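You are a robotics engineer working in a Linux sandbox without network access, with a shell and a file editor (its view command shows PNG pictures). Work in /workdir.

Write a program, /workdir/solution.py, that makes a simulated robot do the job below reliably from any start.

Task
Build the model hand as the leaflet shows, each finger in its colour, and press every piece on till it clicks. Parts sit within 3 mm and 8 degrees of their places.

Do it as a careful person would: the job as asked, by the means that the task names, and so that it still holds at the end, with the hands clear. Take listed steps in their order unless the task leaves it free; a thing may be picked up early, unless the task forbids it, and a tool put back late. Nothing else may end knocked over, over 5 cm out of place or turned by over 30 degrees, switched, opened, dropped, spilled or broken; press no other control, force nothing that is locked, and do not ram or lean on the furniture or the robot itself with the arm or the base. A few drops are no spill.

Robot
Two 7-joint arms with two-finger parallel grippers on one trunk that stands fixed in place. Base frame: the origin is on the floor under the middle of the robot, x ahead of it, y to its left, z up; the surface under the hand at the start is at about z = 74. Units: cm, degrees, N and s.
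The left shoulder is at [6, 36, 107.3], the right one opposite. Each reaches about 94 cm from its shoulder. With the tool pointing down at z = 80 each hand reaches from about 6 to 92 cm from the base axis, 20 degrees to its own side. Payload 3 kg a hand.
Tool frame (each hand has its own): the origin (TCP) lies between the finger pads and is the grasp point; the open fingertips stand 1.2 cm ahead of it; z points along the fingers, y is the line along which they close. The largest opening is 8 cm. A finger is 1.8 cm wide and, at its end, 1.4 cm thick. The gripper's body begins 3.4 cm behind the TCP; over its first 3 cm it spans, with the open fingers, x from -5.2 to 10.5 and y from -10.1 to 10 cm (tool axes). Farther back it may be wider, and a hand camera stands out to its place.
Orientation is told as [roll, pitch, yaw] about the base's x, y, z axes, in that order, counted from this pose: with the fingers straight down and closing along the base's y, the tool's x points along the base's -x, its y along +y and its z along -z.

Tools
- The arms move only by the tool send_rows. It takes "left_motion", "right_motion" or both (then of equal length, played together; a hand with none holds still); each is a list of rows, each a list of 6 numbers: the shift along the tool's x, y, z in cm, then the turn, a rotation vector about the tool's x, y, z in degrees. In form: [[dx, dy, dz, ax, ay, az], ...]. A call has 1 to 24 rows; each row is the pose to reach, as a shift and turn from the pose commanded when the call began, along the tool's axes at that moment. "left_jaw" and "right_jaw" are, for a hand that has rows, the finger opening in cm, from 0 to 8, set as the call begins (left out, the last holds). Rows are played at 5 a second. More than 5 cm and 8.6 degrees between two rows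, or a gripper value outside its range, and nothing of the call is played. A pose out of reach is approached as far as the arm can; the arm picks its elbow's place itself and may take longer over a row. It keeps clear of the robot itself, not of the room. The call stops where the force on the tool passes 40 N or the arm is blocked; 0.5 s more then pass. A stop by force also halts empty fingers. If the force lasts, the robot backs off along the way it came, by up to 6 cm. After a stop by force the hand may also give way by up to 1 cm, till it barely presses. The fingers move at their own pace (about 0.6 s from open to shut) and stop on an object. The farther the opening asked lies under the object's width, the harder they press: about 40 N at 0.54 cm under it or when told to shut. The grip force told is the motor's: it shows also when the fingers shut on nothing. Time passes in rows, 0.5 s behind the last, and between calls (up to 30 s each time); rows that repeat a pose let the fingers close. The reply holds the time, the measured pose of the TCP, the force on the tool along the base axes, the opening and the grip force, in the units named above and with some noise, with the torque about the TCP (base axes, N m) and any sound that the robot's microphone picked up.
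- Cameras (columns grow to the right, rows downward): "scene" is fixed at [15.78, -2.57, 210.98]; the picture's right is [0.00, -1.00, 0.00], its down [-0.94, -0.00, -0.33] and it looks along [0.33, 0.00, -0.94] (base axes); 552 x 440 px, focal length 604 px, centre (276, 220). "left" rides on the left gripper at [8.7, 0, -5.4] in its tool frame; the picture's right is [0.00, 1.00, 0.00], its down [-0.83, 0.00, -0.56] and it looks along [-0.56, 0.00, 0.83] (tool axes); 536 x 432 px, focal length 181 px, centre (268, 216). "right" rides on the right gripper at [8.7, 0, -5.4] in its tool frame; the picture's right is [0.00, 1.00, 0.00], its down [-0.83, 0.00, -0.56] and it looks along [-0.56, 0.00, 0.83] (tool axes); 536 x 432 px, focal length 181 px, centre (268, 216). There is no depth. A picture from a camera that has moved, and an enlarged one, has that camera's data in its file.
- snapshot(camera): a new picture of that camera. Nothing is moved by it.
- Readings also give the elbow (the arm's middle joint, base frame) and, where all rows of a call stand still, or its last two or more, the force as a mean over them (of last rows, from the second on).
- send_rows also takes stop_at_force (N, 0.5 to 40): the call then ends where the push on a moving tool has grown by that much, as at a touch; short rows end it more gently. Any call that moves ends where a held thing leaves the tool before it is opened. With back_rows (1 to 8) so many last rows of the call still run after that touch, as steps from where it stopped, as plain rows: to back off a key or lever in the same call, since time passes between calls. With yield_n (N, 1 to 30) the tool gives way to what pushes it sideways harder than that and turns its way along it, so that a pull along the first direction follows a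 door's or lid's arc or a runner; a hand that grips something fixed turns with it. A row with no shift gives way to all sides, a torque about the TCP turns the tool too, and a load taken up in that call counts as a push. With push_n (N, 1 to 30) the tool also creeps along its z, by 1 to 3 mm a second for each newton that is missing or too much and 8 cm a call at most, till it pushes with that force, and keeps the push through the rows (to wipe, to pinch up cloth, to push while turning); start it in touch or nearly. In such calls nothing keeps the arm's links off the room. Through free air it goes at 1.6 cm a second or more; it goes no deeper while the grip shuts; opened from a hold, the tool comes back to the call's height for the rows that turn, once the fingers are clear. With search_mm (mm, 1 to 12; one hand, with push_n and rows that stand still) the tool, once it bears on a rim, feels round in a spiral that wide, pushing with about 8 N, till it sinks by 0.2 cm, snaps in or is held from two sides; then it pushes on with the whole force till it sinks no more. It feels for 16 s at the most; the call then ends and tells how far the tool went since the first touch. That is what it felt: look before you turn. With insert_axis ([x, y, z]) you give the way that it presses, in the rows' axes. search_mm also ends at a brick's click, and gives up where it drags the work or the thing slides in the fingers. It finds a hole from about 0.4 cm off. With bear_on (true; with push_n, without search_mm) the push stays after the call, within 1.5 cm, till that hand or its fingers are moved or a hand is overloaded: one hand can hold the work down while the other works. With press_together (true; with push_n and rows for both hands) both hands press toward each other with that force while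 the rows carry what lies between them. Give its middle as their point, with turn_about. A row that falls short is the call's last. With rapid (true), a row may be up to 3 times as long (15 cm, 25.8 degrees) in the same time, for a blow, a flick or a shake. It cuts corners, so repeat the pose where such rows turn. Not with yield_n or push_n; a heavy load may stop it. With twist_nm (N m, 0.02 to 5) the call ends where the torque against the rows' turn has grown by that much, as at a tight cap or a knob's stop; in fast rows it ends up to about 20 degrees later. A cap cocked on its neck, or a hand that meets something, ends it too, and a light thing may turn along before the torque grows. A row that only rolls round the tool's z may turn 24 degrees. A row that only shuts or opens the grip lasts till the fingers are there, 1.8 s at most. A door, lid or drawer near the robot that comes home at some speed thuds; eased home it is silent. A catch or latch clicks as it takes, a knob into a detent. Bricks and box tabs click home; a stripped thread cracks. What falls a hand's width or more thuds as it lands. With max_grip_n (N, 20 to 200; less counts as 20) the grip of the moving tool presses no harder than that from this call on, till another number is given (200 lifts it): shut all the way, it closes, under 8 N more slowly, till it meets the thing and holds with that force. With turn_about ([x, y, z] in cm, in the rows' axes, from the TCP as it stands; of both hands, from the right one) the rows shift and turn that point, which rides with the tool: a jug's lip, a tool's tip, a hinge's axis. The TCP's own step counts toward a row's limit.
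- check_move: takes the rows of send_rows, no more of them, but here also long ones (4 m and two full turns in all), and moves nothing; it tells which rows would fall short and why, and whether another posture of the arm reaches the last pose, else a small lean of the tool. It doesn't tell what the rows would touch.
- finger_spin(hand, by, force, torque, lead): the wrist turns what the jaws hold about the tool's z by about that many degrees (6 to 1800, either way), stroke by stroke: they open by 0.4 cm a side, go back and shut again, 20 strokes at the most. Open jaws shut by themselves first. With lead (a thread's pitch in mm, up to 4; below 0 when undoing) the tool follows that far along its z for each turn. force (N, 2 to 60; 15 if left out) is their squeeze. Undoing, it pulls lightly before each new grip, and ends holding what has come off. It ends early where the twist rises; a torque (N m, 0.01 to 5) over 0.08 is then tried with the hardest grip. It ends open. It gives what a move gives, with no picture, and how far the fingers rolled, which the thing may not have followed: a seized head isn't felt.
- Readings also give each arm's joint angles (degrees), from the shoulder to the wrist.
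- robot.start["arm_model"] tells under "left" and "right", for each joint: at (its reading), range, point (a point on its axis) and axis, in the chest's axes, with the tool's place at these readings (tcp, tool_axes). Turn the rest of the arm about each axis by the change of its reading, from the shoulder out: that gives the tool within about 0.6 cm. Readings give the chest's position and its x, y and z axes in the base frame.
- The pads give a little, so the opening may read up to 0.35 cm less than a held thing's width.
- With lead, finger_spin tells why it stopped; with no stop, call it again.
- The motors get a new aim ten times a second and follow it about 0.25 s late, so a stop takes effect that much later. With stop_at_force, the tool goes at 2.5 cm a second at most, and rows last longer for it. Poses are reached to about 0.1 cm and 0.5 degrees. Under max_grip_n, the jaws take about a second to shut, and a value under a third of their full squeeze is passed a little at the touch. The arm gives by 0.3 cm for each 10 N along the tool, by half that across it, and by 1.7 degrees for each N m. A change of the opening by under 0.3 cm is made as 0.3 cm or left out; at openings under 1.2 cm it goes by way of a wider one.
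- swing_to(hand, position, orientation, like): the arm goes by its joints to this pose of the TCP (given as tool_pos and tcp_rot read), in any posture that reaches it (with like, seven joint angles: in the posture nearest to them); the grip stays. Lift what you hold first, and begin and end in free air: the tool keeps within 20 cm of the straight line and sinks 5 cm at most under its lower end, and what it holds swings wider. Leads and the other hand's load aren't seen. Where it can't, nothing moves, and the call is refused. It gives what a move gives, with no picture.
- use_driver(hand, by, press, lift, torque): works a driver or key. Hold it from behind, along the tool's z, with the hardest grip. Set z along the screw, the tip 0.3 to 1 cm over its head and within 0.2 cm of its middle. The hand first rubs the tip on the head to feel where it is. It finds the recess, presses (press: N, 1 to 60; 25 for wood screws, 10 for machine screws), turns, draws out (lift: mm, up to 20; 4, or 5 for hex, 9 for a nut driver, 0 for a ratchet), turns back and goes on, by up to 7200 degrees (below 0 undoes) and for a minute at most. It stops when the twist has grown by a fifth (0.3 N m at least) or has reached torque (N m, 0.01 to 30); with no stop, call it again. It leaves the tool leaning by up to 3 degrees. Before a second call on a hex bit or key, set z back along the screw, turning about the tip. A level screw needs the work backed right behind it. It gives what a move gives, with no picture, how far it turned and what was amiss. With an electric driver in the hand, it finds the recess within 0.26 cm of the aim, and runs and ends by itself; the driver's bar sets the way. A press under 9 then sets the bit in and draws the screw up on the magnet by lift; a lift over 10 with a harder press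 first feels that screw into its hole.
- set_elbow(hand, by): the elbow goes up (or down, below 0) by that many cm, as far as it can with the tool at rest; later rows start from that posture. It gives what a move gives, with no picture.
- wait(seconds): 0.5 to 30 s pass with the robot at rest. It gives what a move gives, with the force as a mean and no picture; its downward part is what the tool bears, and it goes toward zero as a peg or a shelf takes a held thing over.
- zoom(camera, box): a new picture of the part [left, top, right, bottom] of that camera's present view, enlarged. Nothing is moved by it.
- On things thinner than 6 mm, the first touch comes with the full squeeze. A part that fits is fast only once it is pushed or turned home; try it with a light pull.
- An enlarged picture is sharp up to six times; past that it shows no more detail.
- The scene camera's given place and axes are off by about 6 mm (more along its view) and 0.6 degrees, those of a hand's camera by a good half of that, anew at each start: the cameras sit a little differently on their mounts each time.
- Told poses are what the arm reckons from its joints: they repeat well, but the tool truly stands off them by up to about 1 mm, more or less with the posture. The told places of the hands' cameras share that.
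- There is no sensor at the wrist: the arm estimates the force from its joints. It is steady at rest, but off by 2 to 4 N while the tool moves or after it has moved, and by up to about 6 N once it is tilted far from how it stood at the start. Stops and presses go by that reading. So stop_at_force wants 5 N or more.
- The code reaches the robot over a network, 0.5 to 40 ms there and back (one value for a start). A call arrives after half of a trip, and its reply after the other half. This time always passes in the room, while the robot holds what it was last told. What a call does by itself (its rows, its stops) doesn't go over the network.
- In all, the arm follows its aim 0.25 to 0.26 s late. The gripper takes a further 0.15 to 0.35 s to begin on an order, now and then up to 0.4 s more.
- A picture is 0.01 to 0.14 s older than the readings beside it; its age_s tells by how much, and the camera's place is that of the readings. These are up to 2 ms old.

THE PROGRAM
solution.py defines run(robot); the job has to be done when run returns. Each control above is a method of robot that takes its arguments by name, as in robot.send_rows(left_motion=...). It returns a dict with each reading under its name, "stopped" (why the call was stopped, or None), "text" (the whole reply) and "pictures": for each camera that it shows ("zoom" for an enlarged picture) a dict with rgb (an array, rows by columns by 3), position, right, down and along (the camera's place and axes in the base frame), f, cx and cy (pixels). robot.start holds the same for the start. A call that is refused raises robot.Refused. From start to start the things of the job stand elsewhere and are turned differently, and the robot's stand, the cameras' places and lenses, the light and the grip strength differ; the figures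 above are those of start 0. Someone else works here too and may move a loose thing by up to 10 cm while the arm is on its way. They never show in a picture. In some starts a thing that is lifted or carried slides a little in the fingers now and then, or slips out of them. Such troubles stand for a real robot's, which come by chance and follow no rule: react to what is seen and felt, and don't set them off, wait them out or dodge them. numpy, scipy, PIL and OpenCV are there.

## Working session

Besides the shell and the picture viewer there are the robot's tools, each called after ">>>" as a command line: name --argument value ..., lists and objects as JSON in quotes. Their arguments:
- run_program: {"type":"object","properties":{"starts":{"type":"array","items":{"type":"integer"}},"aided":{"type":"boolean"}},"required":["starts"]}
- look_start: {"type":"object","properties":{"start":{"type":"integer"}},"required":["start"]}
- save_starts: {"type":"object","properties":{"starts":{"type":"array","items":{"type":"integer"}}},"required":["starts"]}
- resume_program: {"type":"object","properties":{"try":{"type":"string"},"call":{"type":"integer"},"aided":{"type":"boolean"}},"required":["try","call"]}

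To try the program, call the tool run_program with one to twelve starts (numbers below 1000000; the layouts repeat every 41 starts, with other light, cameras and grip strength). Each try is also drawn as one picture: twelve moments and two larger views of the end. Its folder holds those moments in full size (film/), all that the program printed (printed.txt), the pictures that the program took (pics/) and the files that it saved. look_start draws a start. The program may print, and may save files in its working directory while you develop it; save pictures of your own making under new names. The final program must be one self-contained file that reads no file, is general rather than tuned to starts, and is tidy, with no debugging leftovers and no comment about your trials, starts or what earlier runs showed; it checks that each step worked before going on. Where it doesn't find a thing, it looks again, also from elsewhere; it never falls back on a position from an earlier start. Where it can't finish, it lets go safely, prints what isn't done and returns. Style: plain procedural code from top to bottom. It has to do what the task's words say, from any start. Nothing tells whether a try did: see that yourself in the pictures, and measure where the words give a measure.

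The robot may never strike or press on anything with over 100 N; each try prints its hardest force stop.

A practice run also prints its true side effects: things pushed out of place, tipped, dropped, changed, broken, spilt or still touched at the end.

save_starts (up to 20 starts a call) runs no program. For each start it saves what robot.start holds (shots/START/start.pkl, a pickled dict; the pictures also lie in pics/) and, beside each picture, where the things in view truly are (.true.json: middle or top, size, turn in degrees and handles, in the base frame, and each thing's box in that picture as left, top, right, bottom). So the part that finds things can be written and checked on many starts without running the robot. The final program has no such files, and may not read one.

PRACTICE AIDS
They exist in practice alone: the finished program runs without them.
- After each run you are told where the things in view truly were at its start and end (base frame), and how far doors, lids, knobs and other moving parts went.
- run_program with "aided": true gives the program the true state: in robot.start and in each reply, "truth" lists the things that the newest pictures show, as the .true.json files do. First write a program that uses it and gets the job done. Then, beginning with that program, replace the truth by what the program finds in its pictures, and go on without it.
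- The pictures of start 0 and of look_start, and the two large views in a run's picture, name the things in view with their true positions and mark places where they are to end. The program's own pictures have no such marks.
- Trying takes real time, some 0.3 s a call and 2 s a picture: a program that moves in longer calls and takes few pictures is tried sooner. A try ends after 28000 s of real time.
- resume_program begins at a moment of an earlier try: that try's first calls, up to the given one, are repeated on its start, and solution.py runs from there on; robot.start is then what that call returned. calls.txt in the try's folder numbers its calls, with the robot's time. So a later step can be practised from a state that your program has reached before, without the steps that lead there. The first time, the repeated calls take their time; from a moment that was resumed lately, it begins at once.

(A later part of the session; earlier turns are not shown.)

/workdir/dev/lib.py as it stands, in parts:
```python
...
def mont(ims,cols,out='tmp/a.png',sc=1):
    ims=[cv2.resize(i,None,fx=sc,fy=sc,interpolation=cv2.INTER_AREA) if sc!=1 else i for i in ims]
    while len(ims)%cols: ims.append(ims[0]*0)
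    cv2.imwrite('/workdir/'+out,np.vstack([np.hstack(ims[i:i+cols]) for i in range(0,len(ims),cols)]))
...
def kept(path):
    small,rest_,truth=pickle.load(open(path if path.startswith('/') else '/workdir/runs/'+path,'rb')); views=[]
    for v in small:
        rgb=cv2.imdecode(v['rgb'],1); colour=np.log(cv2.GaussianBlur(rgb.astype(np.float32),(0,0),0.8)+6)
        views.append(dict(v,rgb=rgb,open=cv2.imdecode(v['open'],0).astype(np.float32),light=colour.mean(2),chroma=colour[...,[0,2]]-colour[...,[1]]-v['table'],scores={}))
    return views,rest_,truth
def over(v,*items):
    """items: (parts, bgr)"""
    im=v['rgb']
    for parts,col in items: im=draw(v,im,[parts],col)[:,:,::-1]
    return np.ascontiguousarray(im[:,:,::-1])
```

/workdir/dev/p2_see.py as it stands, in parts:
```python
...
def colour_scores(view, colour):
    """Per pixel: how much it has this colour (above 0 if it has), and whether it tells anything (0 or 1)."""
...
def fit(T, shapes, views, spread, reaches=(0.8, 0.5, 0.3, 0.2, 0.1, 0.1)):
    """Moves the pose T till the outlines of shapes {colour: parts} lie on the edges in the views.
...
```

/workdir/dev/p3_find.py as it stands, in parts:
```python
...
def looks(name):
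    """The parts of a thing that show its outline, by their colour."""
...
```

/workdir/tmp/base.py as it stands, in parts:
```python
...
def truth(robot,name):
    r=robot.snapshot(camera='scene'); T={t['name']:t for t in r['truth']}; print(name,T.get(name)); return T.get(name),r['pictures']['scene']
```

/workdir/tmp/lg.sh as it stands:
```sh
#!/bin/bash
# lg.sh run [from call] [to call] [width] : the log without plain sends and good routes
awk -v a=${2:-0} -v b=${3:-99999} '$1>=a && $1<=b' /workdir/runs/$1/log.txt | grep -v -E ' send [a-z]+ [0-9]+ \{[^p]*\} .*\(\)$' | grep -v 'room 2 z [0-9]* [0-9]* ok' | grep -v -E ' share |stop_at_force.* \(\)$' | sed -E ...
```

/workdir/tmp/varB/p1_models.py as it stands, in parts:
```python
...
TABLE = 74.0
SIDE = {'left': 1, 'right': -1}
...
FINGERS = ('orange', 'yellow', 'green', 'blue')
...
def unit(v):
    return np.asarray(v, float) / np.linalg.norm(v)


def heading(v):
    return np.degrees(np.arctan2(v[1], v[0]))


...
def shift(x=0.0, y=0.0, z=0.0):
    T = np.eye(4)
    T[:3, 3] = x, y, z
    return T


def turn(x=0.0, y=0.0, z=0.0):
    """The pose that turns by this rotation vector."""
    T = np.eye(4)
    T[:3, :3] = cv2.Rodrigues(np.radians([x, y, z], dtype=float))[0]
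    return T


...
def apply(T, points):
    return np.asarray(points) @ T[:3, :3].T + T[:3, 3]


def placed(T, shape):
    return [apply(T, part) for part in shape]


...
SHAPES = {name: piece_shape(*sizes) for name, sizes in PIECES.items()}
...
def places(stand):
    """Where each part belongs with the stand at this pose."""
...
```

```bash
cd /workdir; cat dev/p6_look.py
```

```text
# ---------------------------------------------------------------- looking

# For one survey after another, the camera's stations: x, distance from the middle, and slant toward the robot.
STATIONS = [((57, 21, 9), (77, 22, 0)), ((58, 30, 20), (72, 29, 0)), ((56, 12, 15), (80, 16, 0))]


def enlarged(job, hand, column, row, half):
    """A picture of the part of this hand's view that lies half a width round a pixel."""
    rows, columns = job[hand]['first']['rgb'].shape[:2]
    half = np.clip(half, 45, columns / 2) * np.array([1, rows / columns])
    centre = np.clip((column, row), half, (columns, rows) - half)
    box = np.rint(np.r_[centre - half, centre + half]).astype(int).tolist()
    return job['robot'].zoom(camera=hand, box=box)['pictures']['zoom']


def look(job, hand, point, half, hiding=()):
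    """A view of what lies within half (cm) of a point."""
    arm, lens = job[hand], job[hand]['first']
    x, y, z = apply(np.linalg.inv(arm['tool'] @ arm['camera']['mount']), point)
    picture = enlarged(job, hand, *(lens['f'] * np.array([x, y, half]) / z + (lens['cx'], lens['cy'], 0)))
    return make_view(picture, arm['gap'], arm['camera'], hiding)


def calibrate(arm, pictures):
    """Finds the camera's mount and the table's colour in it from plain pictures, the first mostly of the table."""
    nominal = {'mount': MOUNT, 'table': np.zeros(2, np.float32)}
    views = [make_view(picture, 8, nominal) for picture in pictures + [arm['first']]]
    mounts = [np.linalg.inv(MOUNT) @ mount for mount in map(true_mount, views) if mount is not None] or [np.eye(4)]
    offset = np.median([np.r_[mount[:3, 3], turn_of(mount)] for mount in mounts], 0)
    log('mount', np.array([np.r_[mount[:3, 3], turn_of(mount)] for mount in mounts]).tolist())  # dbg
    arm['camera'] = {'mount': MOUNT @ shift(*offset[:3]) @ turn(*offset[3:]),
                     'table': np.median(views[0]['chroma'][140:250, 130:400].reshape(-1, 2), 0)}


def note_stand(job, stand):
    """Notes where the stand is, with all that is on it."""
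    job['site'] = job['things']['stand'] = stand
    job['things'].update({name: places(stand)[name] for name in job['built']})


def tall_parts(job):
    """The stump and what is on it."""
    things = job['things']
    built = [part for name in job['built'] for part in placed(things[name], SHAPES[name])]
    return placed(things['stand'], STUMP) + built


def model_looks(job):
    """The parts of the model so far, in the stand's frame, by their colour."""
    shapes = {'wood': STAND_BASE, 'grey': list(STUMP[:1] if 'palm' in job['built'] else STUMP)}
    for name, T in places(np.eye(4)).items():
        if name in job['built']:
            shapes.setdefault('grey' if name == 'palm' else name[0], []).extend(placed(T, SHAPES[name]))
    return shapes


def floor_map(job, without=None):
    """The heights on which a part can lie; very high where none can."""
    under = {name: T for name, T in job['things'].items() if name not in [*PIECES, *job['built'], without]}
    return np.where(open_table(job['edges'], under['leaflet']), height_map(under), TABLE + 30)


def survey(job):
    """Looks over the whole table with both cameras, each time from other stations, and notes where everything is."""
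    stations = STATIONS[job['surveys'] % len(STATIONS)]
    job['surveys'] += 1
    wide, views = {}, []
    for hand, side in SIDE.items():
        arm, plain, tiles = job[hand], [], []
        rest(job, OTHER[hand])
        for x, y, slant in stations:
            travel(job, hand, camera_at((x, side * y, 112), 180, slant))
            jaws(job, hand, 8)
            plain.append(job['robot'].snapshot(camera=hand)['pictures'][hand])
            tiles += [enlarged(job, hand, arm['first']['cx'] + side * inward, arm['first']['cy'] - 24, 107)
                      for inward in (55, -41)]
        if 'camera' not in arm:
            calibrate(arm, plain)
        wide[hand] = [make_view(picture, 8, arm['camera']) for picture in plain]
        views += wide[hand] + [make_view(picture, 8, arm['camera']) for picture in tiles]
    keep('survey', views)  # dbg
    if job['surveys'] == 1:
        job['edges'] = {'near': 40 - min(19, table_edge(wide['right'][0], (40, -22, TABLE), (-1, 0, 0))),
                        'left': 44 + table_edge(wide['left'][0], (52, 44, TABLE), (0, 1, 0)),
                        'right': -44 - table_edge(wide['right'][0], (52, -44, TABLE), (0, -1, 0))}
    find_all(job, views, [wide[hand][1] for hand in SIDE])
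    log('surveyed', job['edges'], show(job))  # dbg
    surveyed(job)  # dbg
    if job['surveys'] < len(STATIONS) and any(name not in job['things'] for name in ('palm', *WOODEN)):
        survey(job)


def find_all(job, views, far_views):
    """Notes the poses of the leaflet, the wooden things and the loose parts, as far as these views show them."""
    before, things = job['things'], {'leaflet': find_leaflet(far_views)}
    table = open_table(job['edges'], things['leaflet'])
    hide(views, placed(things['leaflet'], SHAPES['leaflet']))
    things.update(find_wooden(views, table))
    if 'stand' not in things:
        raise Trouble("the stand doesn't show")
    if things['stand'][:3, 0] @ before.get('stand', np.eye(4))[:3, 0] < 0:
        things['stand'] = things['stand'] @ turn(z=180)
    if not job['built']:
        things['stand'] = right_way_round(things['stand'], views)
    job['things'] = things
    note_stand(job, things['stand'])
    if 'palm' not in things:
        palm = find_palm(views, table & ~footprint(placed(things['stand'], STUMP), 0.5), floor_map(job))
        if palm is not None:
            things['palm'] = palm
    hide(views, tall_parts(job))
    things.update(find_pieces(views, [name for name in PIECES if name not in things], floor_map(job)))
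    job['things'] = {**before, **things}


def overlook(job, hand, point):
    """A tool pose over a point from which the camera shows it."""
    span = (point - job[hand]['shoulder']) * (1, 1, 0)
    return tool_pose(point - unit(span) * max(0, np.linalg.norm(span) - 76), heading(span) + 180, -34)


def viewpoint(job, hand, options, most):
    """The first of these tool poses in which the arm has room and no more than this strain,
    or else the one that comes nearest to that."""
    arm, best = job[hand], NEVER
    for pose in options:
        strain, joints = posture(arm, pose)
        if best[0] > 0 and joints is not None and strain - most < best[0]:
            room = rooms_along(job, hand, [joints] + track(arm, joints, [pose @ shift(y=y) for y in (-2, 2)])).min()
            if room > -0.5:
                best = min(best, (max(0, strain - most) + 100 * max(0, 1 - room), pose), key=rating)
    if best[1] is None:
        raise Trouble('there is no place to look from')
    return best[1]


def close_views(job, hand, T, point, half):
    """Two enlarged views of a point, from different places over the tool pose T."""
    arm, views = job[hand], []
    rest(job, OTHER[hand])
    back = np.r_[unit((arm['shoulder'] - T[:3, 3])[:2]), 0]
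    for height, aside in ((half + 3, 4), (half, -1)):
        options = [shift(*(pull * back)) @ raised(base, height + more) @ shift(y=aside * way)
                   for base in (T, overlook(job, hand, point))
                   for more in (0, 4, 10, 18) for pull in (0, 3) for way in (1, -1)]
        travel(job, hand, viewpoint(job, hand, options, min(posture(arm, T)[0], 100) + 40))
        jaws(job, hand, 8)
        views.append(look(job, hand, point, half))
    return views


def inspect(job, name, hand, T):
    """Measures a part and its neighbours from close by, over the tool pose T."""
    things = job['things']
    old = things[name]
    point = middle(name, old)
    views = close_views(job, hand, T, point, 6 if name in PIECES else 11)
    keep('inspect', views, name, dict(things))  # dbg
    for other in ('long board', 'short board', 'rack'):
        if other in things and np.linalg.norm(apply(things[other], CLOUDS[other]) - point, axis=1).min() < 5:
            spread = [0.3, 0.3, 0.01, 0.01, 0.01, 1]
            things[other] = fit(things[other], looks(other), views, spread, (0.6, 0.4, 0.2, 0.2))[1]
    if name in PIECES:
        kin = [other for other in PIECES if other[0] == name[0] and other not in job['built']]
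        hide(views, tall_parts(job))
        found = find_pieces(views, kin, floor_map(job), point)
        if name not in found and any(seen[2, 2] > 0.9 for seen in found.values()):
            # From above, a standing middle joint looks like a tip.
            found = find_pieces(views, [name], floor_map(job), point) or found
        quality = float(bool(found))
        if found and name not in found and min(found) in things:
            things[name] = things[min(found)]
        elif name not in found:
            del things[name]
        things.update(found)
    elif name == 'palm':
        upright = shift(*apply(old, (0, 0, 8))[:2], TABLE + 0.3) @ turn(z=heading(old[:3, 0]))
        ways = np.eye(4), turn(z=180), shift(-3.4) @ turn(z=180)
        guesses = [T @ way for T in (old, upright) for way in ways] if old[2, 2] > 0.7 else [old]
        quality, seen = max((fit(T, looks(name), views, [1, 1, 0.5, 6, 6, 6], (1.0, 0.7, 0.5, 0.3, 0.2, 0.1, 0.1))
                             for T in guesses), key=rating)
        things[name] = grounded(name, seen, floor_map(job, name), views)
    else:
        quality, seen = fit(old, model_looks(job), views, ON_TABLE, (1.0, 0.7, 0.5, 0.3, 0.2, 0.1, 0.1))
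        things[name] = right_way_round(seen, views)
    log('inspected', name, quality, name in things and np.array(apart(old, things[name])), show(job, name))  # dbg
    if quality < 0.35 and name == 'palm':
        del things[name]
    if quality < 0.35 or name not in things:
        raise Trouble('it is not where it was seen')


def finger_leans(job):
    """How far each finger's tip stands off its place, by the line from knuckle to tip in views from either side."""
    things, ways, offsets = job['things'], [], []
    point = apply(things['palm'], (0, 0, 12.6))
    for hand, side in SIDE.items():
        rest(job, OTHER[hand])
        options = [camera_at(point + apply(turn(z=side * bearing), (distance, 0, 3)), side * bearing + 180 + off, 62)
                   for distance in (24, 20) for bearing in (55, 48, 62) for off in (0, -8, 8)]
        travel(job, hand, viewpoint(job, hand, options, 40))
        jaws(job, hand, 8)
        view = look(job, hand, point, 9)
        keep('model', [view], job['site'], hand)  # dbg
        across = unit(np.cross(point - view['eye'], (0, 0, 1)))
        seen = {}
        for name in itertools.product(FINGERS, ('knuckle', 'tip')):
            quality, T = fit(things[name], looks(name), [view], np.r_[2 * abs(across[:2]) + 0.01, 1, 0.01, 0.01, 0.01])
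            log('lean', name, quality)  # dbg
            if quality < 0.25:
                raise Trouble(f"the {label(name)} doesn't show in its place")
            seen[name] = across @ (T - things[name])[:3, 3]
        ways.append(across[:2])
        offsets.append([4 / 3 * (seen[colour, 'tip'] - seen[colour, 'knuckle']) for colour in FINGERS])
    return dict(zip(FINGERS, np.linalg.solve(ways, offsets).T))


def measure_grip(job, hand, view, spread):
    """Corrects the pose of the held part in the fingers from a view of it."""
    arm = job[hand]
    shapes = looks(arm['load'])
    colour_scores(view, *shapes)
    local = dict(view, eye=apply(np.linalg.inv(arm['tool']), view['eye']), axes=view['axes'] @ arm['tool'][:3, :3])
    found = [fit(arm['grip'], shapes, [local], spread)]
    if found[0][0] < 0.6:
        shapes = {'any': SHAPES['palm']} if arm['load'] == 'palm' else shapes
        found += [fit(shift(x, 0, z) @ turn(y=angle) @ arm['grip'], shapes, [local], 2 * np.array(spread),
                      (1.0, 0.8, 0.5, 0.3, 0.2, 0.1, 0.1))
                  for x, z in ((0, 0), (0.6, 0), (-0.6, 0), (0, 0.6), (0, -0.6)) for angle in (0, -20, 20)]
    quality, grip = max([found[0]] + [(quality - 0.1, grip) for quality, grip in found[1:]], key=rating)
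    keep('grip', [local], arm['load'], arm['grip'], grip)  # dbg
    log('grip', arm['load'], quality, len(found), (grip - arm['grip'])[:3, 3], turn_of(grip @ np.linalg.inv(arm['grip'])), show({'things': {arm['load']: arm['tool'] @ grip}}))  # dbg
    if quality < 0.3:
        raise Trouble("it doesn't show in the fingers as it should")
    arm['grip'] = grip
```

```bash
cd /workdir; bash tmp/lg.sh 052_start678 845 940 220 | grep -v route; ls runs/052_start678/*model*; cat dev/lib.py; sed -n 1,216p dev/p2_see.py
```

```text
845 t1109 r1823 send left 8 {push_n:22 insert_axis:(0.75 0.00 0.67)} [52.71 -4.15 94.36] off [0.5 0.14] 1.46 [32 49 1 66 24 108 -150] (heard: snap)
845 t1109 r1823 pressed (blue tip) (179 48) [0.13 -0.09 -0.05] True
848 t1113 r1837 STEP 1
856 t1123 r1848 lean (orange knuckle) 0.55
856 t1123 r1848 lean (orange tip) 0.68
856 t1123 r1848 lean (yellow knuckle) 0.69
856 t1123 r1848 lean (yellow tip) 0.64
856 t1123 r1848 lean (green knuckle) 0.65
856 t1123 r1848 lean (green tip) 0.77
856 t1123 r1848 lean (blue knuckle) 0.70
856 t1123 r1848 lean (blue tip) 0.35
861 t1127 r1853 lean (orange knuckle) 0.55
861 t1127 r1853 lean (orange tip) 0.70
861 t1127 r1853 lean (yellow knuckle) 0.64
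861 t1127 r1853 lean (yellow tip) 0.67
861 t1127 r1853 lean (green knuckle) 0.68
861 t1127 r1853 lean (green tip) 0.75
861 t1127 r1853 lean (blue knuckle) 0.70
861 t1127 r1853 lean (blue tip) 0.81
861 t1127 r1853 LEANS ([0.03 0.05] [0.1 0.09] [0.07 -0.05] [-0.11 0.23]) true (([-0.05 0.1 0. ] [0.05 0.1 0.05] [-0.05 -0.1 -0. ] [0.05 0. 0. ]) (48.20 -4.00 77.80) 0.00)
861 t1127 r1854 nudge (blue tip) [-0.11 0.23] [0. 0.] right 64.37 (179 0)
869 t1139 r1872 send right 3 {push_n:10 insert_axis:(0.00 -0.00 1.00)} [51.69 -3.91 94.31] off [0.11 0.22] 1.50 [25 12 10 124 -3 44 -143] ()
879 t1150 r1896 lean (orange knuckle) 0.55
879 t1150 r1896 lean (orange tip) 0.72
879 t1150 r1896 lean (yellow knuckle) 0.70
879 t1150 r1896 lean (yellow tip) 0.63
879 t1150 r1896 lean (green knuckle) 0.66
879 t1150 r1896 lean (green tip) 0.77
879 t1150 r1896 lean (blue knuckle) 0.69
879 t1150 r1896 lean (blue tip) 0.36
885 t1156 r1901 lean (orange knuckle) 0.54
885 t1156 r1901 lean (orange tip) 0.71
885 t1156 r1901 lean (yellow knuckle) 0.63
885 t1156 r1901 lean (yellow tip) 0.65
885 t1156 r1901 lean (green knuckle) 0.68
885 t1156 r1901 lean (green tip) 0.72
885 t1156 r1901 lean (blue knuckle) 0.67
885 t1156 r1901 lean (blue tip) 0.81
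885 t1156 r1901 LEANS ([-0.01 0.06] [0.09 0.09] [0.06 -0.06] [-0.02 0.24]) true (([-0.05 0.1 0. ] [0.05 0.1 0.05] [-0.05 0. -0. ] [0.05 0.1 0. ]) (48.20 -4.00 77.80) 0.00)
885 t1156 r1902 nudge (blue tip) [0. 0.] [0.02 -0.24] right 64.37 (179 0)
893 t1168 r1918 send right 3 {push_n:10 insert_axis:(0.00 -0.00 1.00)} [51.7 -4.1 94.35] off [0.14 0.22] 1.48 [23 12 12 124 -3 44 -142] ()
903 t1179 r1938 lean (orange knuckle) 0.55
903 t1179 r1938 lean (orange tip) 0.65
903 t1179 r1938 lean (yellow knuckle) 0.73
903 t1179 r1938 lean (yellow tip) 0.65
903 t1179 r1938 lean (green knuckle) 0.67
903 t1179 r1938 lean (green tip) 0.76
903 t1179 r1938 lean (blue knuckle) 0.64
903 t1179 r1938 lean (blue tip) 0.39
909 t1185 r1944 lean (orange knuckle) 0.53
909 t1185 r1944 lean (orange tip) 0.72
909 t1185 r1944 lean (yellow knuckle) 0.64
909 t1185 r1944 lean (yellow tip) 0.65
909 t1185 r1944 lean (green knuckle) 0.68
909 t1185 r1944 lean (green tip) 0.72
909 t1185 r1944 lean (blue knuckle) 0.70
909 t1185 r1944 lean (blue tip) 0.81
909 t1185 r1944 LEANS ([0.02 0.03] [0.09 0.09] [0.06 -0.04] [-0.12 0.22]) true (([-0.05 0.1 0. ] [0.05 0.1 0.05] [-0.05 0. -0. ] [0.05 -0.1 0. ]) (48.20 -4.00 77.80) 0.00)
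909 t1185 r1944 nudge (blue tip) [0.02 -0.24] [0.14 -0.46] right 64.37 (179 0)
917 t1197 r1958 send right 3 {push_n:10 insert_axis:(0.00 -0.00 1.00)} [51.82 -4.35 94.29] off [0.11 0.25] 1.48 [21 12 14 125 -4 44 -142] ()
926 t1206 r1970 lean (orange knuckle) 0.54
926 t1206 r1970 lean (orange tip) 0.68
926 t1206 r1970 lean (yellow knuckle) 0.72
926 t1206 r1970 lean (yellow tip) 0.65
926 t1206 r1970 lean (green knuckle) 0.69
926 t1206 r1970 lean (green tip) 0.78
926 t1206 r1970 lean (blue knuckle) 0.59
926 t1206 r1970 lean (blue tip) 0.59
932 t1212 r1975 lean (orange knuckle) 0.54
932 t1212 r1975 lean (orange tip) 0.72
932 t1212 r1975 lean (yellow knuckle) 0.61
932 t1212 r1975 lean (yellow tip) 0.68
932 t1212 r1975 lean (green knuckle) 0.68
932 t1212 r1975 lean (green tip) 0.77
932 t1212 r1975 lean (blue knuckle) 0.68
932 t1212 r1975 lean (blue tip) 0.79
932 t1212 r1975 LEANS ([0.01 0.08] [0.1 0.1] [0.05 -0.04] [0.12 -0.16]) true (([-0.05 0.1 0. ] [0.05 0.1 0.05] [-0.05 0. -0. ] [0.15 -0.3 0. ]) (48.20 -4.00 77.80) 0.00)
932 t1212 r1975 STEP 0
runs/052_start678/k856_model.pkl
runs/052_start678/k861_model.pkl
runs/052_start678/k879_model.pkl
runs/052_start678/k885_model.pkl
runs/052_start678/k903_model.pkl
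runs/052_start678/k909_model.pkl
runs/052_start678/k926_model.pkl
runs/052_start678/k932_model.pkl
import glob,pickle,sys,time,json,os
def log(*a): LOG.append(a)
LOG=[]
src=''.join(open(f).read() for f in sorted(glob.glob(os.environ.get('SRC','/workdir/dev')+'/p[0-9]_*.py')))
exec(compile(src,'sol','exec'),globals())
np.set_printoptions(precision=2,suppress=True,linewidth=170)
def rd_pose(S_,h):
    T=np.eye(4); T[:3,:3]=Rotation.from_euler('xyz',S_[h+'_tcp_rot'],degrees=True).as_matrix(); T=T@DOWN; T[:3,3]=S_[h+'_tool_pos']; return T
def tname(n):
    w=n.split(); return {'wrist':'stand','printed':'palm'}.get(w[0]) or (w[0],'knuckle' if w[1]=='knuckle' else 'tip' if w[2]=='tip' else 'middle')
def true_piece(t):
    n=tname(t['name']); L=PIECES[n][1]+(PEG if PIECES[n][2] else 0)
    return shift(*t['centre'])@turn(z=t['yaw']-90)@turn(y=t['tilt'])@shift(z=-L/2)
def draw(view,rgb,items,col=(255,0,255)):
    im=np.ascontiguousarray(rgb[:,:,::-1]).copy()
    for parts in items:
        P,_=outline(view,parts,600)
        if len(P):
            for u in project(view,P)[0]:
                if abs(u).max()<2000: cv2.circle(im,(int(round(u[0])),int(round(u[1]))),0,col,-1)
    return im
def mont(ims,cols,out='tmp/a.png',sc=1):
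    ims=[cv2.resize(i,None,fx=sc,fy=sc,interpolation=cv2.INTER_AREA) if sc!=1 else i for i in ims]
    while len(ims)%cols: ims.append(ims[0]*0)
    cv2.imwrite('/workdir/'+out,np.vstack([np.hstack(ims[i:i+cols]) for i in range(0,len(ims),cols)]))
def survey_views(s):
    D=pickle.load(open(f'/workdir/runs/014_start{s}/survey.pkl','rb')); cams={}; views=[]
    for h,S_,ps in D['views']:
        if h not in cams:
            v=make_view(ps[0],8,{'mount':MOUNT,'table':np.zeros(2,np.float32)})
            cams[h]={'mount':true_mount(v),'table':np.median(v['chroma'][140:250,130:400].reshape(-1,2),0)}
        for p in ps:
            v=make_view(p,8,cams[h]); v['rgb']=p['rgb']; views.append(v)
    return D,cams,views
def rectify(v,T,xr,yr,s):
    X,Y=np.meshgrid(np.arange(xr[0]*s,xr[1]*s)/s,np.arange(yr[1]*s,yr[0]*s,-1)/s)
    im=sample(np.ascontiguousarray(v['rgb'][:,:,::-1]),project(v,apply(T,np.dstack([X,Y,0*X])))[0])
    for x in range(int(np.ceil(xr[0])),int(xr[1])+1):
        for y in range(int(np.ceil(yr[0])),int(yr[1])+1):
            cv2.circle(im,(int((x-xr[0])*s),int((yr[1]-y)*s)),1 if x%5==0 and y%5==0 else 0,(255,255,0),-1)
    return im
def report(things,truth):
    """errors against the truth list"""
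    out=[];worst=0
    for n,t in truth.items():
        k=tname(n)
        if k not in things: out.append(f'MISSING {k}'); continue
        T=things[k]
        if k=='stand': e=T[:2,3]-t['centre'][:2]; out.append('stand %s %.1f'%(e,wrap(heading(T[:,0])-t['yaw'])))
        elif k=='palm': e=apply(T,(-1.7,0,4.75))-t['centre']; out.append('palm %s yaw %.1f tilt %.1f/%d'%(e,wrap(heading(T[:,0])-t['yaw']),np.degrees(np.arccos(T[2,2])),t['tilt']))
        else:
            L=PIECES[k][1]+(PEG if PIECES[k][2] else 0); e=apply(T,(0,0,L/2))-t['centre']; a=np.degrees(np.arccos(np.clip(T[:3,2]@true_piece(t)[:3,2],-1,1)))
            if np.linalg.norm(e)>0.55 or a>10: out.append('%s %s %s a%.0f t%d/%d'%(*k,e,a,np.degrees(np.arccos(T[2,2])),t['tilt']))
    return ' | '.join(out)

def offline_job(s):
    th,edges=pickle.load(open(f'/workdir/tmp/things{s}.pkl','rb')); S_=pickle.load(open(f'/workdir/shots/{s}/start.pkl','rb'))

    job={'things':th,'edges':edges,'built':[],'failed':[]}
    for h in SIDE: job[h]={'side':SIDE[h],'shoulder':np.array(S_['chest position'])+(6,36*SIDE[h],0),'tool':tool_pose((42,34*SIDE[h],115),0),'load':None,'grip':None,'gap':1.7}
    return job
def short(n): return n if isinstance(n,str) else n[0][0]+n[1][0]
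def describe(T):
    """yaw, pitch of a tool pose"""
    yaw=heading(T[:3,1])-90; f=apply(turn(z=yaw),(1,0,0)); return int(round(wrap(yaw))),int(round(np.degrees(np.arctan2(T[:3,2]@f,-T[2,2]))))
def kept(path):
    small,rest_,truth=pickle.load(open(path if path.startswith('/') else '/workdir/runs/'+path,'rb')); views=[]
    for v in small:
        rgb=cv2.imdecode(v['rgb'],1); colour=np.log(cv2.GaussianBlur(rgb.astype(np.float32),(0,0),0.8)+6)
        views.append(dict(v,rgb=rgb,open=cv2.imdecode(v['open'],0).astype(np.float32),light=colour.mean(2),chroma=colour[...,[0,2]]-colour[...,[1]]-v['table'],scores={}))
    return views,rest_,truth
def over(v,*items):
    """items: (parts, bgr)"""
    im=v['rgb']
    for parts,col in items: im=draw(v,im,[parts],col)[:,:,::-1]
    return np.ascontiguousarray(im[:,:,::-1])


# ---------------------------------------------------------------- pictures

# Colour sectors about the table's own colour: from, to (degrees) and the least saturation.
HUES = {'red': (-22, 45, 0.45), 'orange': (-69, -22, 0.58), 'yellow': (-110, -69, 0.58),
        'green': (-200, -110, 0.40), 'blue': (80, 160, 0.48)}
BLUR = 1.0
BURNT = 5.49
COOL = np.array([-0.45, 0.89], np.float32)


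def project(view, points):
    """Pixel places and depths of points."""
    p = (points - view['eye']) @ view['axes'].T
    depth = np.maximum(p[..., 2], 0.5)
    return view['centre'] + view['f'] * p[..., :2] / depth[..., None], depth


def on_level(view, pixels, z):
    """Where the rays through these pixels meet the level z."""
    pixels = np.asarray(pixels, float)
    rays = np.concatenate([(pixels - view['centre']) / view['f'], np.ones_like(pixels[..., :1])], -1) @ view['axes']
    return view['eye'] + rays * (z - view['eye'][2]) / np.minimum(rays[..., 2:], -0.02)


def sample(image, pixels, outside=0):
    pixels = np.asarray(pixels, np.float32)
    return cv2.remap(image, pixels[..., 0], pixels[..., 1], cv2.INTER_LINEAR, borderValue=outside)


def silhouette(view, parts):
    mask = np.zeros(view['light'].shape, np.uint8)
    for part in parts:
        corners = np.clip(project(view, part)[0], -3e4, 3e4) * 16
        cv2.fillConvexPoly(mask, cv2.convexHull(corners.astype(np.int32)), 1, shift=4)
    return mask


def tool_of(picture):
    """The pose of the tool whose camera took this picture."""
    told = shift(*picture['position'])
    told[:3, :3] = np.c_[picture['right'], picture['down'], picture['along']]
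    return told @ np.linalg.inv(MOUNT)


def make_view(picture, gap, camera, hiding=()):
    """A hand camera's picture: its corrected place, its colours against the table's,
    and what the gripper and these parts leave open."""
    tool = tool_of(picture)
    lens = tool @ camera['mount']
    colour = np.log(cv2.GaussianBlur(picture['rgb'].astype(np.float32), (0, 0), 0.8) + 6)
    view = {'tool': tool, 'eye': lens[:3, 3], 'axes': lens[:3, :3].T, 'f': picture['f'],
            'centre': np.array([picture['cx'], picture['cy']]) - 0.5, 'light': colour.mean(2),
            'chroma': colour[..., [0, 2]] - colour[..., [1]] - camera['table'], 'scores': {}}
    view['rgb'] = picture['rgb']  # dbg
    gripper = silhouette(view, placed(tool, finger_shape(gap) + GRIPPER_BODY[:1]) + list(hiding))
    view['open'] = (cv2.distanceTransform(1 - gripper, cv2.DIST_L2, 3) > view['f'] / 200).astype(np.float32)
    return view


def hide(views, parts):
    """Marks what these parts cover in the views as telling nothing."""
    for view in views:
        clear = cv2.distanceTransform(1 - silhouette(view, parts), cv2.DIST_L2, 3) > view['f'] / 40
        view['open'] = view['open'] * clear
        view['scores'] = {}


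def against_table(view, coolness):
    """Per pixel: its whiteness, and its coolness and brightness over the table round it, which sun and shade tint."""
    both = np.dstack([coolness, view['light']])
    few = both[::8, ::8]
    plain = ((np.linalg.norm(view['chroma'], axis=2) < 0.24) & (view['open'] > 0))[::8, ::8]
    usual = np.median(few[plain], 0) if plain.sum() > 50 else np.array([0, np.median(few[..., 1])], np.float32)
    white = (both - usual) @ np.array([1, 0.25], np.float32)
    plain &= abs(white[::8, ::8]) < 0.1
    half = max(6, int(13 / 8 * view['f'] / max(15, view['eye'][2] - TABLE)))
    ground = np.zeros((9, 11, 2), np.float32)
    for i, j in np.ndindex(9, 11):
        window = np.s_[max(0, 6 * i + 3 - half):6 * i + 3 + half, max(0, 6 * j + 3 - half):6 * j + 3 + half]
        ground[i, j] = np.median(few[window][plain[window]], 0) if plain[window].sum() > 10 else usual
    return white, *np.moveaxis(both - cv2.resize(ground, both.shape[1::-1]), 2, 0)


def colour_scores(view, colour):
    """Per pixel: how much it has this colour (above 0 if it has), and whether it tells anything (0 or 1)."""
    scores = view['scores']
    if colour in HUES and colour not in scores:
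        red, blue = view['chroma'][..., 0], view['chroma'][..., 1]
        first, last, least = HUES[colour]
        inside = (np.degrees(np.arctan2(blue, red)) - first) % 360 < last - first
        scores[colour] = np.where(inside, np.clip((np.hypot(red, blue) - least) / 0.2, -1, 1), -1), view['open']
    elif colour == 'any':
        scores.setdefault(colour, (np.dstack([view['light'], 1.5 * view['chroma']]) / np.float32(0.15), view['open']))
    elif colour not in scores:
        coloured = np.max([colour_scores(view, hue)[0] for hue in HUES], 0) > 0
        # Where the picture burns out, the table loses the warmth that tells it from grey, and wood some of its own.
        coolness, burnt = view['chroma'] @ COOL, np.maximum(view['light'] - BURNT, 0)
        white, cool, light = against_table(view, coolness - burnt)
        wood = (-cool - 0.12 * np.clip(light, -0.4, 0.6) - 0.15) / 0.08
        white = (white - 0.07) / 0.04
        _, cool, light = against_table(view, coolness - 2.7 * burnt)
        grey = (cool - 0.1 * np.clip(light, -1.2, 0.5) - 0.1) / 0.05
        for key, score, covered in (('grey', grey, coloured), ('white', white, coloured),
                                    ('wood', wood, coloured | (grey > 1))):
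            known = view['open'] * (1 - cv2.dilate(covered.astype(np.uint8), np.ones((5, 5))))
            scores[key] = np.clip(score, -2, 6 if key == 'grey' else 1), known
    return scores[colour]


def outline(view, parts, count=160):
    """Points along the silhouette of these parts, with their outward directions in the picture."""
    starts, ends = [], []
    for part in parts:
        hull = part[cv2.convexHull(project(view, part)[0].astype(np.float32), returnPoints=False)[:, 0]]
        starts.append(hull)
        ends.append(np.roll(hull, -1, 0))
    starts, ends = np.vstack(starts), np.vstack(ends)
    runs = project(view, ends)[0] - project(view, starts)[0]
    lengths = np.linalg.norm(runs, axis=1) + 1e-9
    total = np.cumsum(lengths)
    along = np.arange(0.3, total[-1], max(1.5, total[-1] / count / len(parts) ** 0.5))
    i = np.searchsorted(total, along)
    points = ends[i] + (starts[i] - ends[i]) * ((total[i] - along) / lengths[i])[:, None]
    normals = runs[i][:, ::-1] * (1, -1) / lengths[i][:, None]
    if len(parts) > 1 and len(points):
        free = sample(silhouette(view, parts), [project(view, points)[0] + 2 * normals])[0] == 0
        points, normals = points[free], normals[free]
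    return points, normals


def edge_offsets(view, colour, pixels, normals, reach):
    """How far along each normal the colour ends, or for 'any' changes (pixels); how clearly; and whether it shows."""
    step = max(0.5, reach / 24)
    width = int(round(max(2.5, 0.2 * reach) / step))
    count = int(round(reach / step)) + width
    offsets = step * np.arange(-count, count + 1)
    lines = pixels[:, None] + offsets[:, None] * normals[:, None]
    score, known = (sample(image, lines) for image in colour_scores(view, colour))
    drop = -ndimage.correlate1d(score, np.sign(np.arange(-width, width + 1)) / width, axis=1)
    drop = np.linalg.norm(drop, axis=2) if colour == 'any' else drop
    known = ndimage.minimum_filter1d(known, 2 * width + 1, axis=1) > 0.5
    peaks = known & (drop >= ndimage.maximum_filter1d(drop, 3, axis=1)) & (abs(offsets) <= reach)
    rows = np.arange(len(pixels))
    best = np.clip(np.argmax(peaks * np.minimum(drop, 4) * np.exp(-(offsets / reach) ** 2), 1), 1, 2 * count - 1)
    before, at, after = (drop[rows, best + k] for k in (-1, 0, 1))
    fine = np.clip((after - before) / np.maximum(2 * (2 * at - before - after), 1e-6), -0.5, 0.5)
    return offsets[best] + step * fine, np.clip(1.5 * at - 0.5, 0, 1) * peaks[rows, best], known[:, count]


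def filling(T, shapes, views):
    """How far the shapes are filled with their colour in these views, from -1 to 1."""
    good = shown = 0.0
    for colour, parts in shapes.items():
        for view in views:
            mask = cv2.erode(silhouette(view, placed(T, parts)), np.ones((3, 3))) > 0
            score, known = colour_scores(view, colour)
            good += (np.clip(2 * score[mask], -1, 1) * known[mask]).sum()
            shown += known[mask].sum()
    return good / max(shown, 10.0)


def fit(T, shapes, views, spread, reaches=(0.8, 0.5, 0.3, 0.2, 0.1, 0.1)):
    """Moves the pose T till the outlines of shapes {colour: parts} lie on the edges in the views.

    spread is how far T may be off: cm along and degrees about the base's axes. Each view may
    also be off sideways a little, the more the farther away, and blur may move all its edges in
    or out. Gives the fit's quality (0 to 1) and the pose.
    """
    middle = np.vstack([part for parts in shapes.values() for part in parts]).mean(0)
    play = [0.03 + 0.008 * max(0, np.linalg.norm(view['eye'] - apply(T, middle)) - 10) for view in views]
    prior = np.r_[spread[:3], np.radians(spread[3:]), np.ravel([(side, side, BLUR) for side in play])] ** -2.0
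    gone = np.zeros(len(prior))
    eased = views
    for reach in reaches:
        centre = apply(T, middle)
        normal, pull = np.diag(prior), -prior * gone
        met, shown = 0.0, 1e-9
        for k, view in enumerate(eased):
            for colour, parts in shapes.items():
                points, normals = outline(view, placed(T, parts))
                if len(points) < 4:
                    continue
                pixels, depth = project(view, points)
                pixel = depth.mean() / view['f']
                offsets, sure, known = edge_offsets(view, colour, pixels, normals, max(3.0, reach / pixel))
                errors = (offsets - gone[8 + 3 * k]) * depth / view['f']
                slant = (normals * (pixels - view['centre'])).sum(1) / view['f']
                push = normals @ view['axes'][:2] - slant[:, None] * view['axes'][2]
                J = np.zeros((len(points), len(prior)))
                J[:, :6] = np.c_[push, np.cross(points - centre, push)]
                J[:, 6 + 3 * k:9 + 3 * k] = np.c_[normals, depth / view['f']]
                weight = sure / (1 + (errors / max(0.4 * reach, pixel)) ** 2) * 40 / max(40, len(points))
                weight /= (0.015 + pixel + 0.1 * reach) ** 2
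                normal += J.T @ (J * weight[:, None])
                pull += J.T @ (errors * weight)
                met += np.mean(sure * known * np.exp(-(errors / max(0.5 * reach, 0.05 + pixel)) ** 2)) / pixel
                shown += (0.7 * known.mean() + 0.3) / pixel
        step = np.linalg.solve(normal, pull)
        gone += step
        T = shift(*(centre + step[:3])) @ turn(*np.degrees(step[3:6])) @ shift(*-centre) @ T
        slips = gone[6:].reshape(-1, 3)[:, :2]
        eased = [dict(view, eye=view['eye'] - slip @ view['axes'][:2]) for view, slip in zip(views, slips)]
    return met / shown * (1 if 'any' in shapes else np.clip(0.4 + filling(T, shapes, eased), 0, 1)), T


def true_mount(view):
    """Where the camera sits on the gripper, from its view of the open pads; None if they don't show clearly."""
    pads = {'pad': [PAD, PAD * (1, -1, 1)]}
    light = view['light']
    dark = np.percentile(light[silhouette(view, placed(view['tool'], pads['pad'])) > 0], 20)
    score = np.clip(((dark + np.median(light)) / 2 + 0.1 - light) / 0.2, -1, 1).astype(np.float32)
    view['scores']['pad'] = score, np.ones_like(score)
    quality, seen = fit(view['tool'], pads, [view], [1, 1, 1, 0.4, 0.4, 0.4], (1.0, 0.8, 0.5, 0.3, 0.2, 0.1, 0.1))
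    return np.linalg.inv(seen) @ view['tool'] @ MOUNT if quality > 0.4 else None
```

```bash
cd /workdir; cat > tmp/l1.py <<'E'
exec(open('/workdir/dev/lib.py').read())
ims=[]
for k in ('k856','k926'):
    (v,),(site,hand),truth=kept(f'052_start678/{k}_model.pkl')
    P=places(site); point=apply(P['palm'],(0,0,12.6)); across=unit(np.cross(point-v['eye'],(0,0,1)))
    items=[]
    for name in itertools.product(FINGERS,('knuckle','tip')):
        q,T=fit(P[name],looks(name),[v],np.r_[2*abs(across[:2])+0.01,1,0.01,0.01,0.01]); print(k,name,round(q,2),(T-P[name])[:3,3])
        items.append((placed(T,SHAPES[name]),(255,0,255)))
    a=over(v,*items); sc=colour_scores(v,'blue')[0]
    b=cv2.cvtColor(((sc+1)*127).astype(np.uint8),cv2.COLOR_GRAY2BGR)
    ims+=[v['rgb'][:,:,::-1],a,b]
mont(ims,3)
E
python tmp/l1.py
```

```text
k856 ('orange', 'knuckle') 0.55 [-0.78 -0.93 -0.31]
k856 ('orange', 'tip') 0.68 [-0.71 -0.82  0.14]
k856 ('yellow', 'knuckle') 0.69 [-0.3  -0.38 -0.12]
k856 ('yellow', 'tip') 0.64 [-0.51 -0.73  0.18]
k856 ('green', 'knuckle') 0.65 [-0.17 -0.25 -0.09]
k856 ('green', 'tip') 0.77 [-0.19 -0.4   0.15]
k856 ('blue', 'knuckle') 0.7 [-0.1  -0.21 -0.08]
k856 ('blue', 'tip') 0.35 [1.11 1.87 0.11]
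k926 ('orange', 'knuckle') 0.54 [-0.8  -0.94 -0.32]
k926 ('orange', 'tip') 0.68 [-0.83 -0.94  0.15]
k926 ('yellow', 'knuckle') 0.72 [-0.31 -0.39 -0.12]
k926 ('yellow', 'tip') 0.65 [-0.54 -0.77  0.18]
k926 ('green', 'knuckle') 0.69 [-0.14 -0.2  -0.08]
k926 ('green', 'tip') 0.78 [-0.21 -0.39  0.15]
k926 ('blue', 'knuckle') 0.59 [-0.17 -0.44 -0.13]
k926 ('blue', 'tip') 0.59 [0.59 0.44 0.11]
```

View /workdir/tmp/a.png

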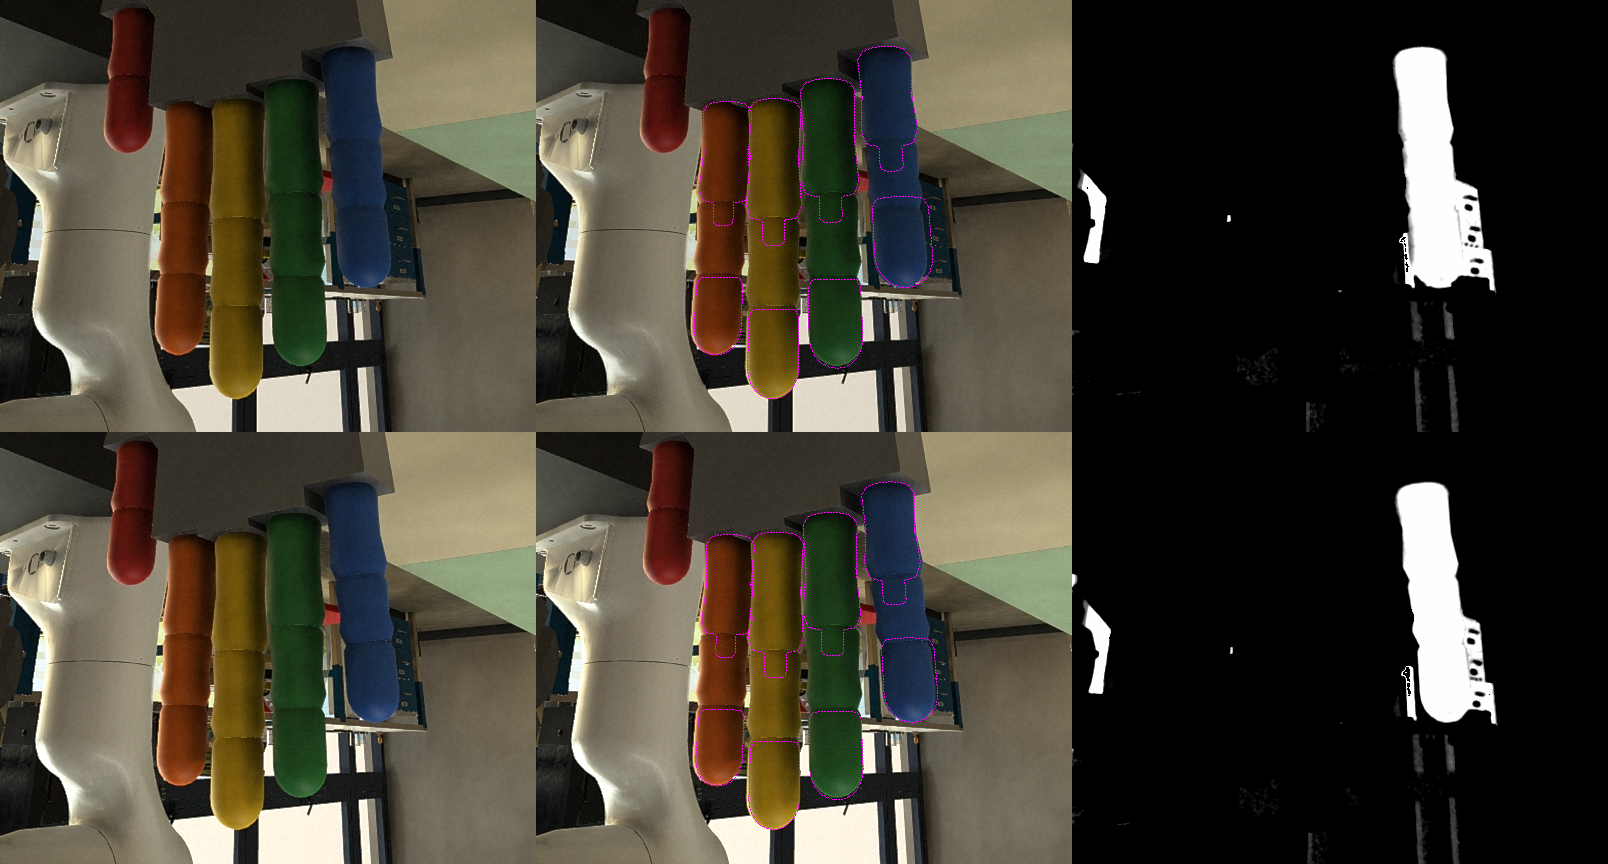

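```bash
cd /workdir; cat > tmp/l2.py <<'E'
exec(open('/workdir/dev/lib.py').read())
res={}
files=sorted(glob.glob('/workdir/runs/04[7-9]*/k*_model.pkl')+glob.glob('/workdir/runs/05*/k*_model.pkl'))
print(len(files))
rows=[]
for f in files:
    (v,),(site,hand),truth=kept(f)
    if 'stand' not in truth: continue
    P=places(site); point=apply(P['palm'],(0,0,12.6)); across=unit(np.cross(point-v['eye'],(0,0,1)))
    PT=places(shift(*truth['stand']['centre'][:2],TABLE)@turn(z=truth['stand']['yaw']))
    for c in FINGERS:
        tl=(np.array(truth[c,'tip']['centre'])-PT[c,'tip'][:3,3])*(1,1,0)
        frame=turn(z=heading(P[c,'tip'][:3,3]-v['eye'])); inv=np.linalg.inv(frame)
        local=dict(v,eye=apply(inv,v['eye']),axes=v['axes']@frame[:3,:3])
        o={};Q={}
        for part in ('knuckle','tip'):
            n=(c,part)
            q,T=fit(P[n],looks(n),[v],np.r_[2*abs(across[:2])+0.01,1,0.01,0.01,0.01]); o['old',part]=across@(T-P[n])[:3,3]; Q['old',part]=q
            o['ray',part]=frame[:3,1]@(T-P[n])[:3,3]; Q['ray',part]=q
            L=inv@P[n]
            q,T=fit(L,looks(n),[local],[0.01,1,1,0.01,0.01,0.01]); o['flat',part]=(T-L)[1,3]; Q['flat',part]=q
            q,T2=fit(T,{'any':SHAPES[n]},[local],[0.01,1,1,0.01,0.01,0.01],(0.2,0.15,0.1,0.1)); o['any',part]=(T2-L)[1,3]; Q['any',part]=q
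        rows.append((f[14:],c,[4/3*(o[m,'tip']-o[m,'knuckle'])-(across if m=='old' else frame[:3,1])@tl for m in ('old','ray','flat','any')],[min(Q[m,'tip'],Q[m,'knuckle']) for m in ('old','ray','flat','any')],hand))
pickle.dump(rows,open('/workdir/tmp/l2.pkl','wb'))
E_=np.array([r[2] for r in rows])
for h in SIDE:
  for c in FINGERS:
    m=np.array([r[1]==c and r[4]==h for r in rows]); print(h,c,'mean',E_[m].mean(0),'sd',E_[m].std(0).round(3),'max',abs(E_[m]).max(0))
print(np.sqrt((E_**2).mean(0)).round(3).tolist())
for r in sorted(rows,key=lambda r:-max(map(abs,r[2])))[:14]: print(r[0],r[1],np.array(r[2]),np.array(r[3]))
print('low q'); 
for r in sorted(rows,key=lambda r:r[3][2])[:6]: print(r[0],r[1],np.array(r[2]),np.array(r[3]))
E
time python tmp/l2.py
```

```text
132
left orange mean [-0.04  0.03  0.01 -0.01] sd [0.08 0.06 0.07 0.11] max [0.32 0.17 0.32 0.37]
left yellow mean [-0.03  0.04  0.04  0.08] sd [0.05 0.05 0.06 0.07] max [0.14 0.15 0.15 0.22]
left green mean [-0.04  0.04  0.03  0.03] sd [0.04 0.04 0.04 0.04] max [0.12 0.12 0.11 0.12]
left blue mean [-0.01  0.02  0.01  0.01] sd [0.09 0.06 0.04 0.04] max [0.32 0.17 0.12 0.12]
right orange mean [ 0.05 -0.04 -0.01  0.01] sd [0.06 0.04 0.05 0.05] max [0.19 0.14 0.11 0.19]
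right yellow mean [ 0.05 -0.07 -0.07 -0.05] sd [0.05 0.05 0.05 0.04] max [0.15 0.18 0.17 0.15]
right green mean [ 0.07 -0.06 -0.06 -0.04] sd [0.04 0.04 0.04 0.04] max [0.17 0.16 0.16 0.14]
right blue mean [ 0.05 -0.03 -0.03 -0.02] sd [0.05 0.04 0.04 0.04] max [0.14 0.12 0.12 0.1 ]
[0.073, 0.064, 0.063, 0.07]
047_start523/k796_model.pkl orange [-0.02  0.06  0.32  0.37] [0.41 0.41 0.21 0.67]
047_start523/k774_model.pkl orange [-0.03  0.06  0.29  0.36] [0.43 0.43 0.18 0.63]
052_start678/k903_model.pkl blue [0.32 0.16 0.07 0.09] [0.39 0.39 0.39 0.72]
049_start594/k745_model.pkl orange [-0.32  0.14 -0.05  0.01] [0.46 0.46 0.26 0.53]
049_start594/k767_model.pkl orange [-0.31  0.15  0.07  0.2 ] [0.48 0.48 0.07 0.58]
050_start632/k841_model.pkl blue [ 0.26  0.14 -0.03 -0.01] [0.3  0.3  0.42 0.72]
052_start678/k856_model.pkl blue [0.26 0.16 0.08 0.04] [0.35 0.35 0.35 0.76]
047_start521/k793_model.pkl orange [ 0.06 -0.07 -0.09 -0.24] [0.54 0.54 0.41 0.71]
049_start606/k723_model.pkl orange [-0.03 -0.02  0.01 -0.22] [0.5  0.5  0.22 0.75]
047_start503/k694_model.pkl yellow [-0.1   0.12  0.12  0.22] [0.7  0.7  0.71 0.8 ]
050_start637/k926_model.pkl orange [-0.21  0.17  0.15  0.09] [0.54 0.54 0.43 0.69]
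050_start633/k746_model.pkl yellow [-0.09  0.11  0.09  0.2 ] [0.69 0.69 0.62 0.78]
050_start637/k926_model.pkl yellow [-0.14  0.15  0.15  0.2 ] [0.72 0.72 0.72 0.8 ]
049_start595/k800_model.pkl orange [-0.08  0.08  0.04  0.19] [0.48 0.48 0.21 0.59]
low q
049_start594/k767_model.pkl orange [-0.31  0.15  0.07  0.2 ] [0.48 0.48 0.07 0.58]
049_start594/k722_model.pkl orange [-0.17  0.11 -0.06 -0.06] [0.39 0.39 0.13 0.54]
047_start523/k774_model.pkl orange [-0.03  0.06  0.29  0.36] [0.43 0.43 0.18 0.63]
047_start523/k796_model.pkl orange [-0.02  0.06  0.32  0.37] [0.41 0.41 0.21 0.67]
049_start595/k800_model.pkl orange [-0.08  0.08  0.04  0.19] [0.48 0.48 0.21 0.59]
048_start540/k776_model.pkl orange [ 0.09 -0.07 -0.08 -0.01] [0.42 0.42 0.22 0.62]
real	0m20.792s
user	0m20.681s
sys	0m0.136s
```

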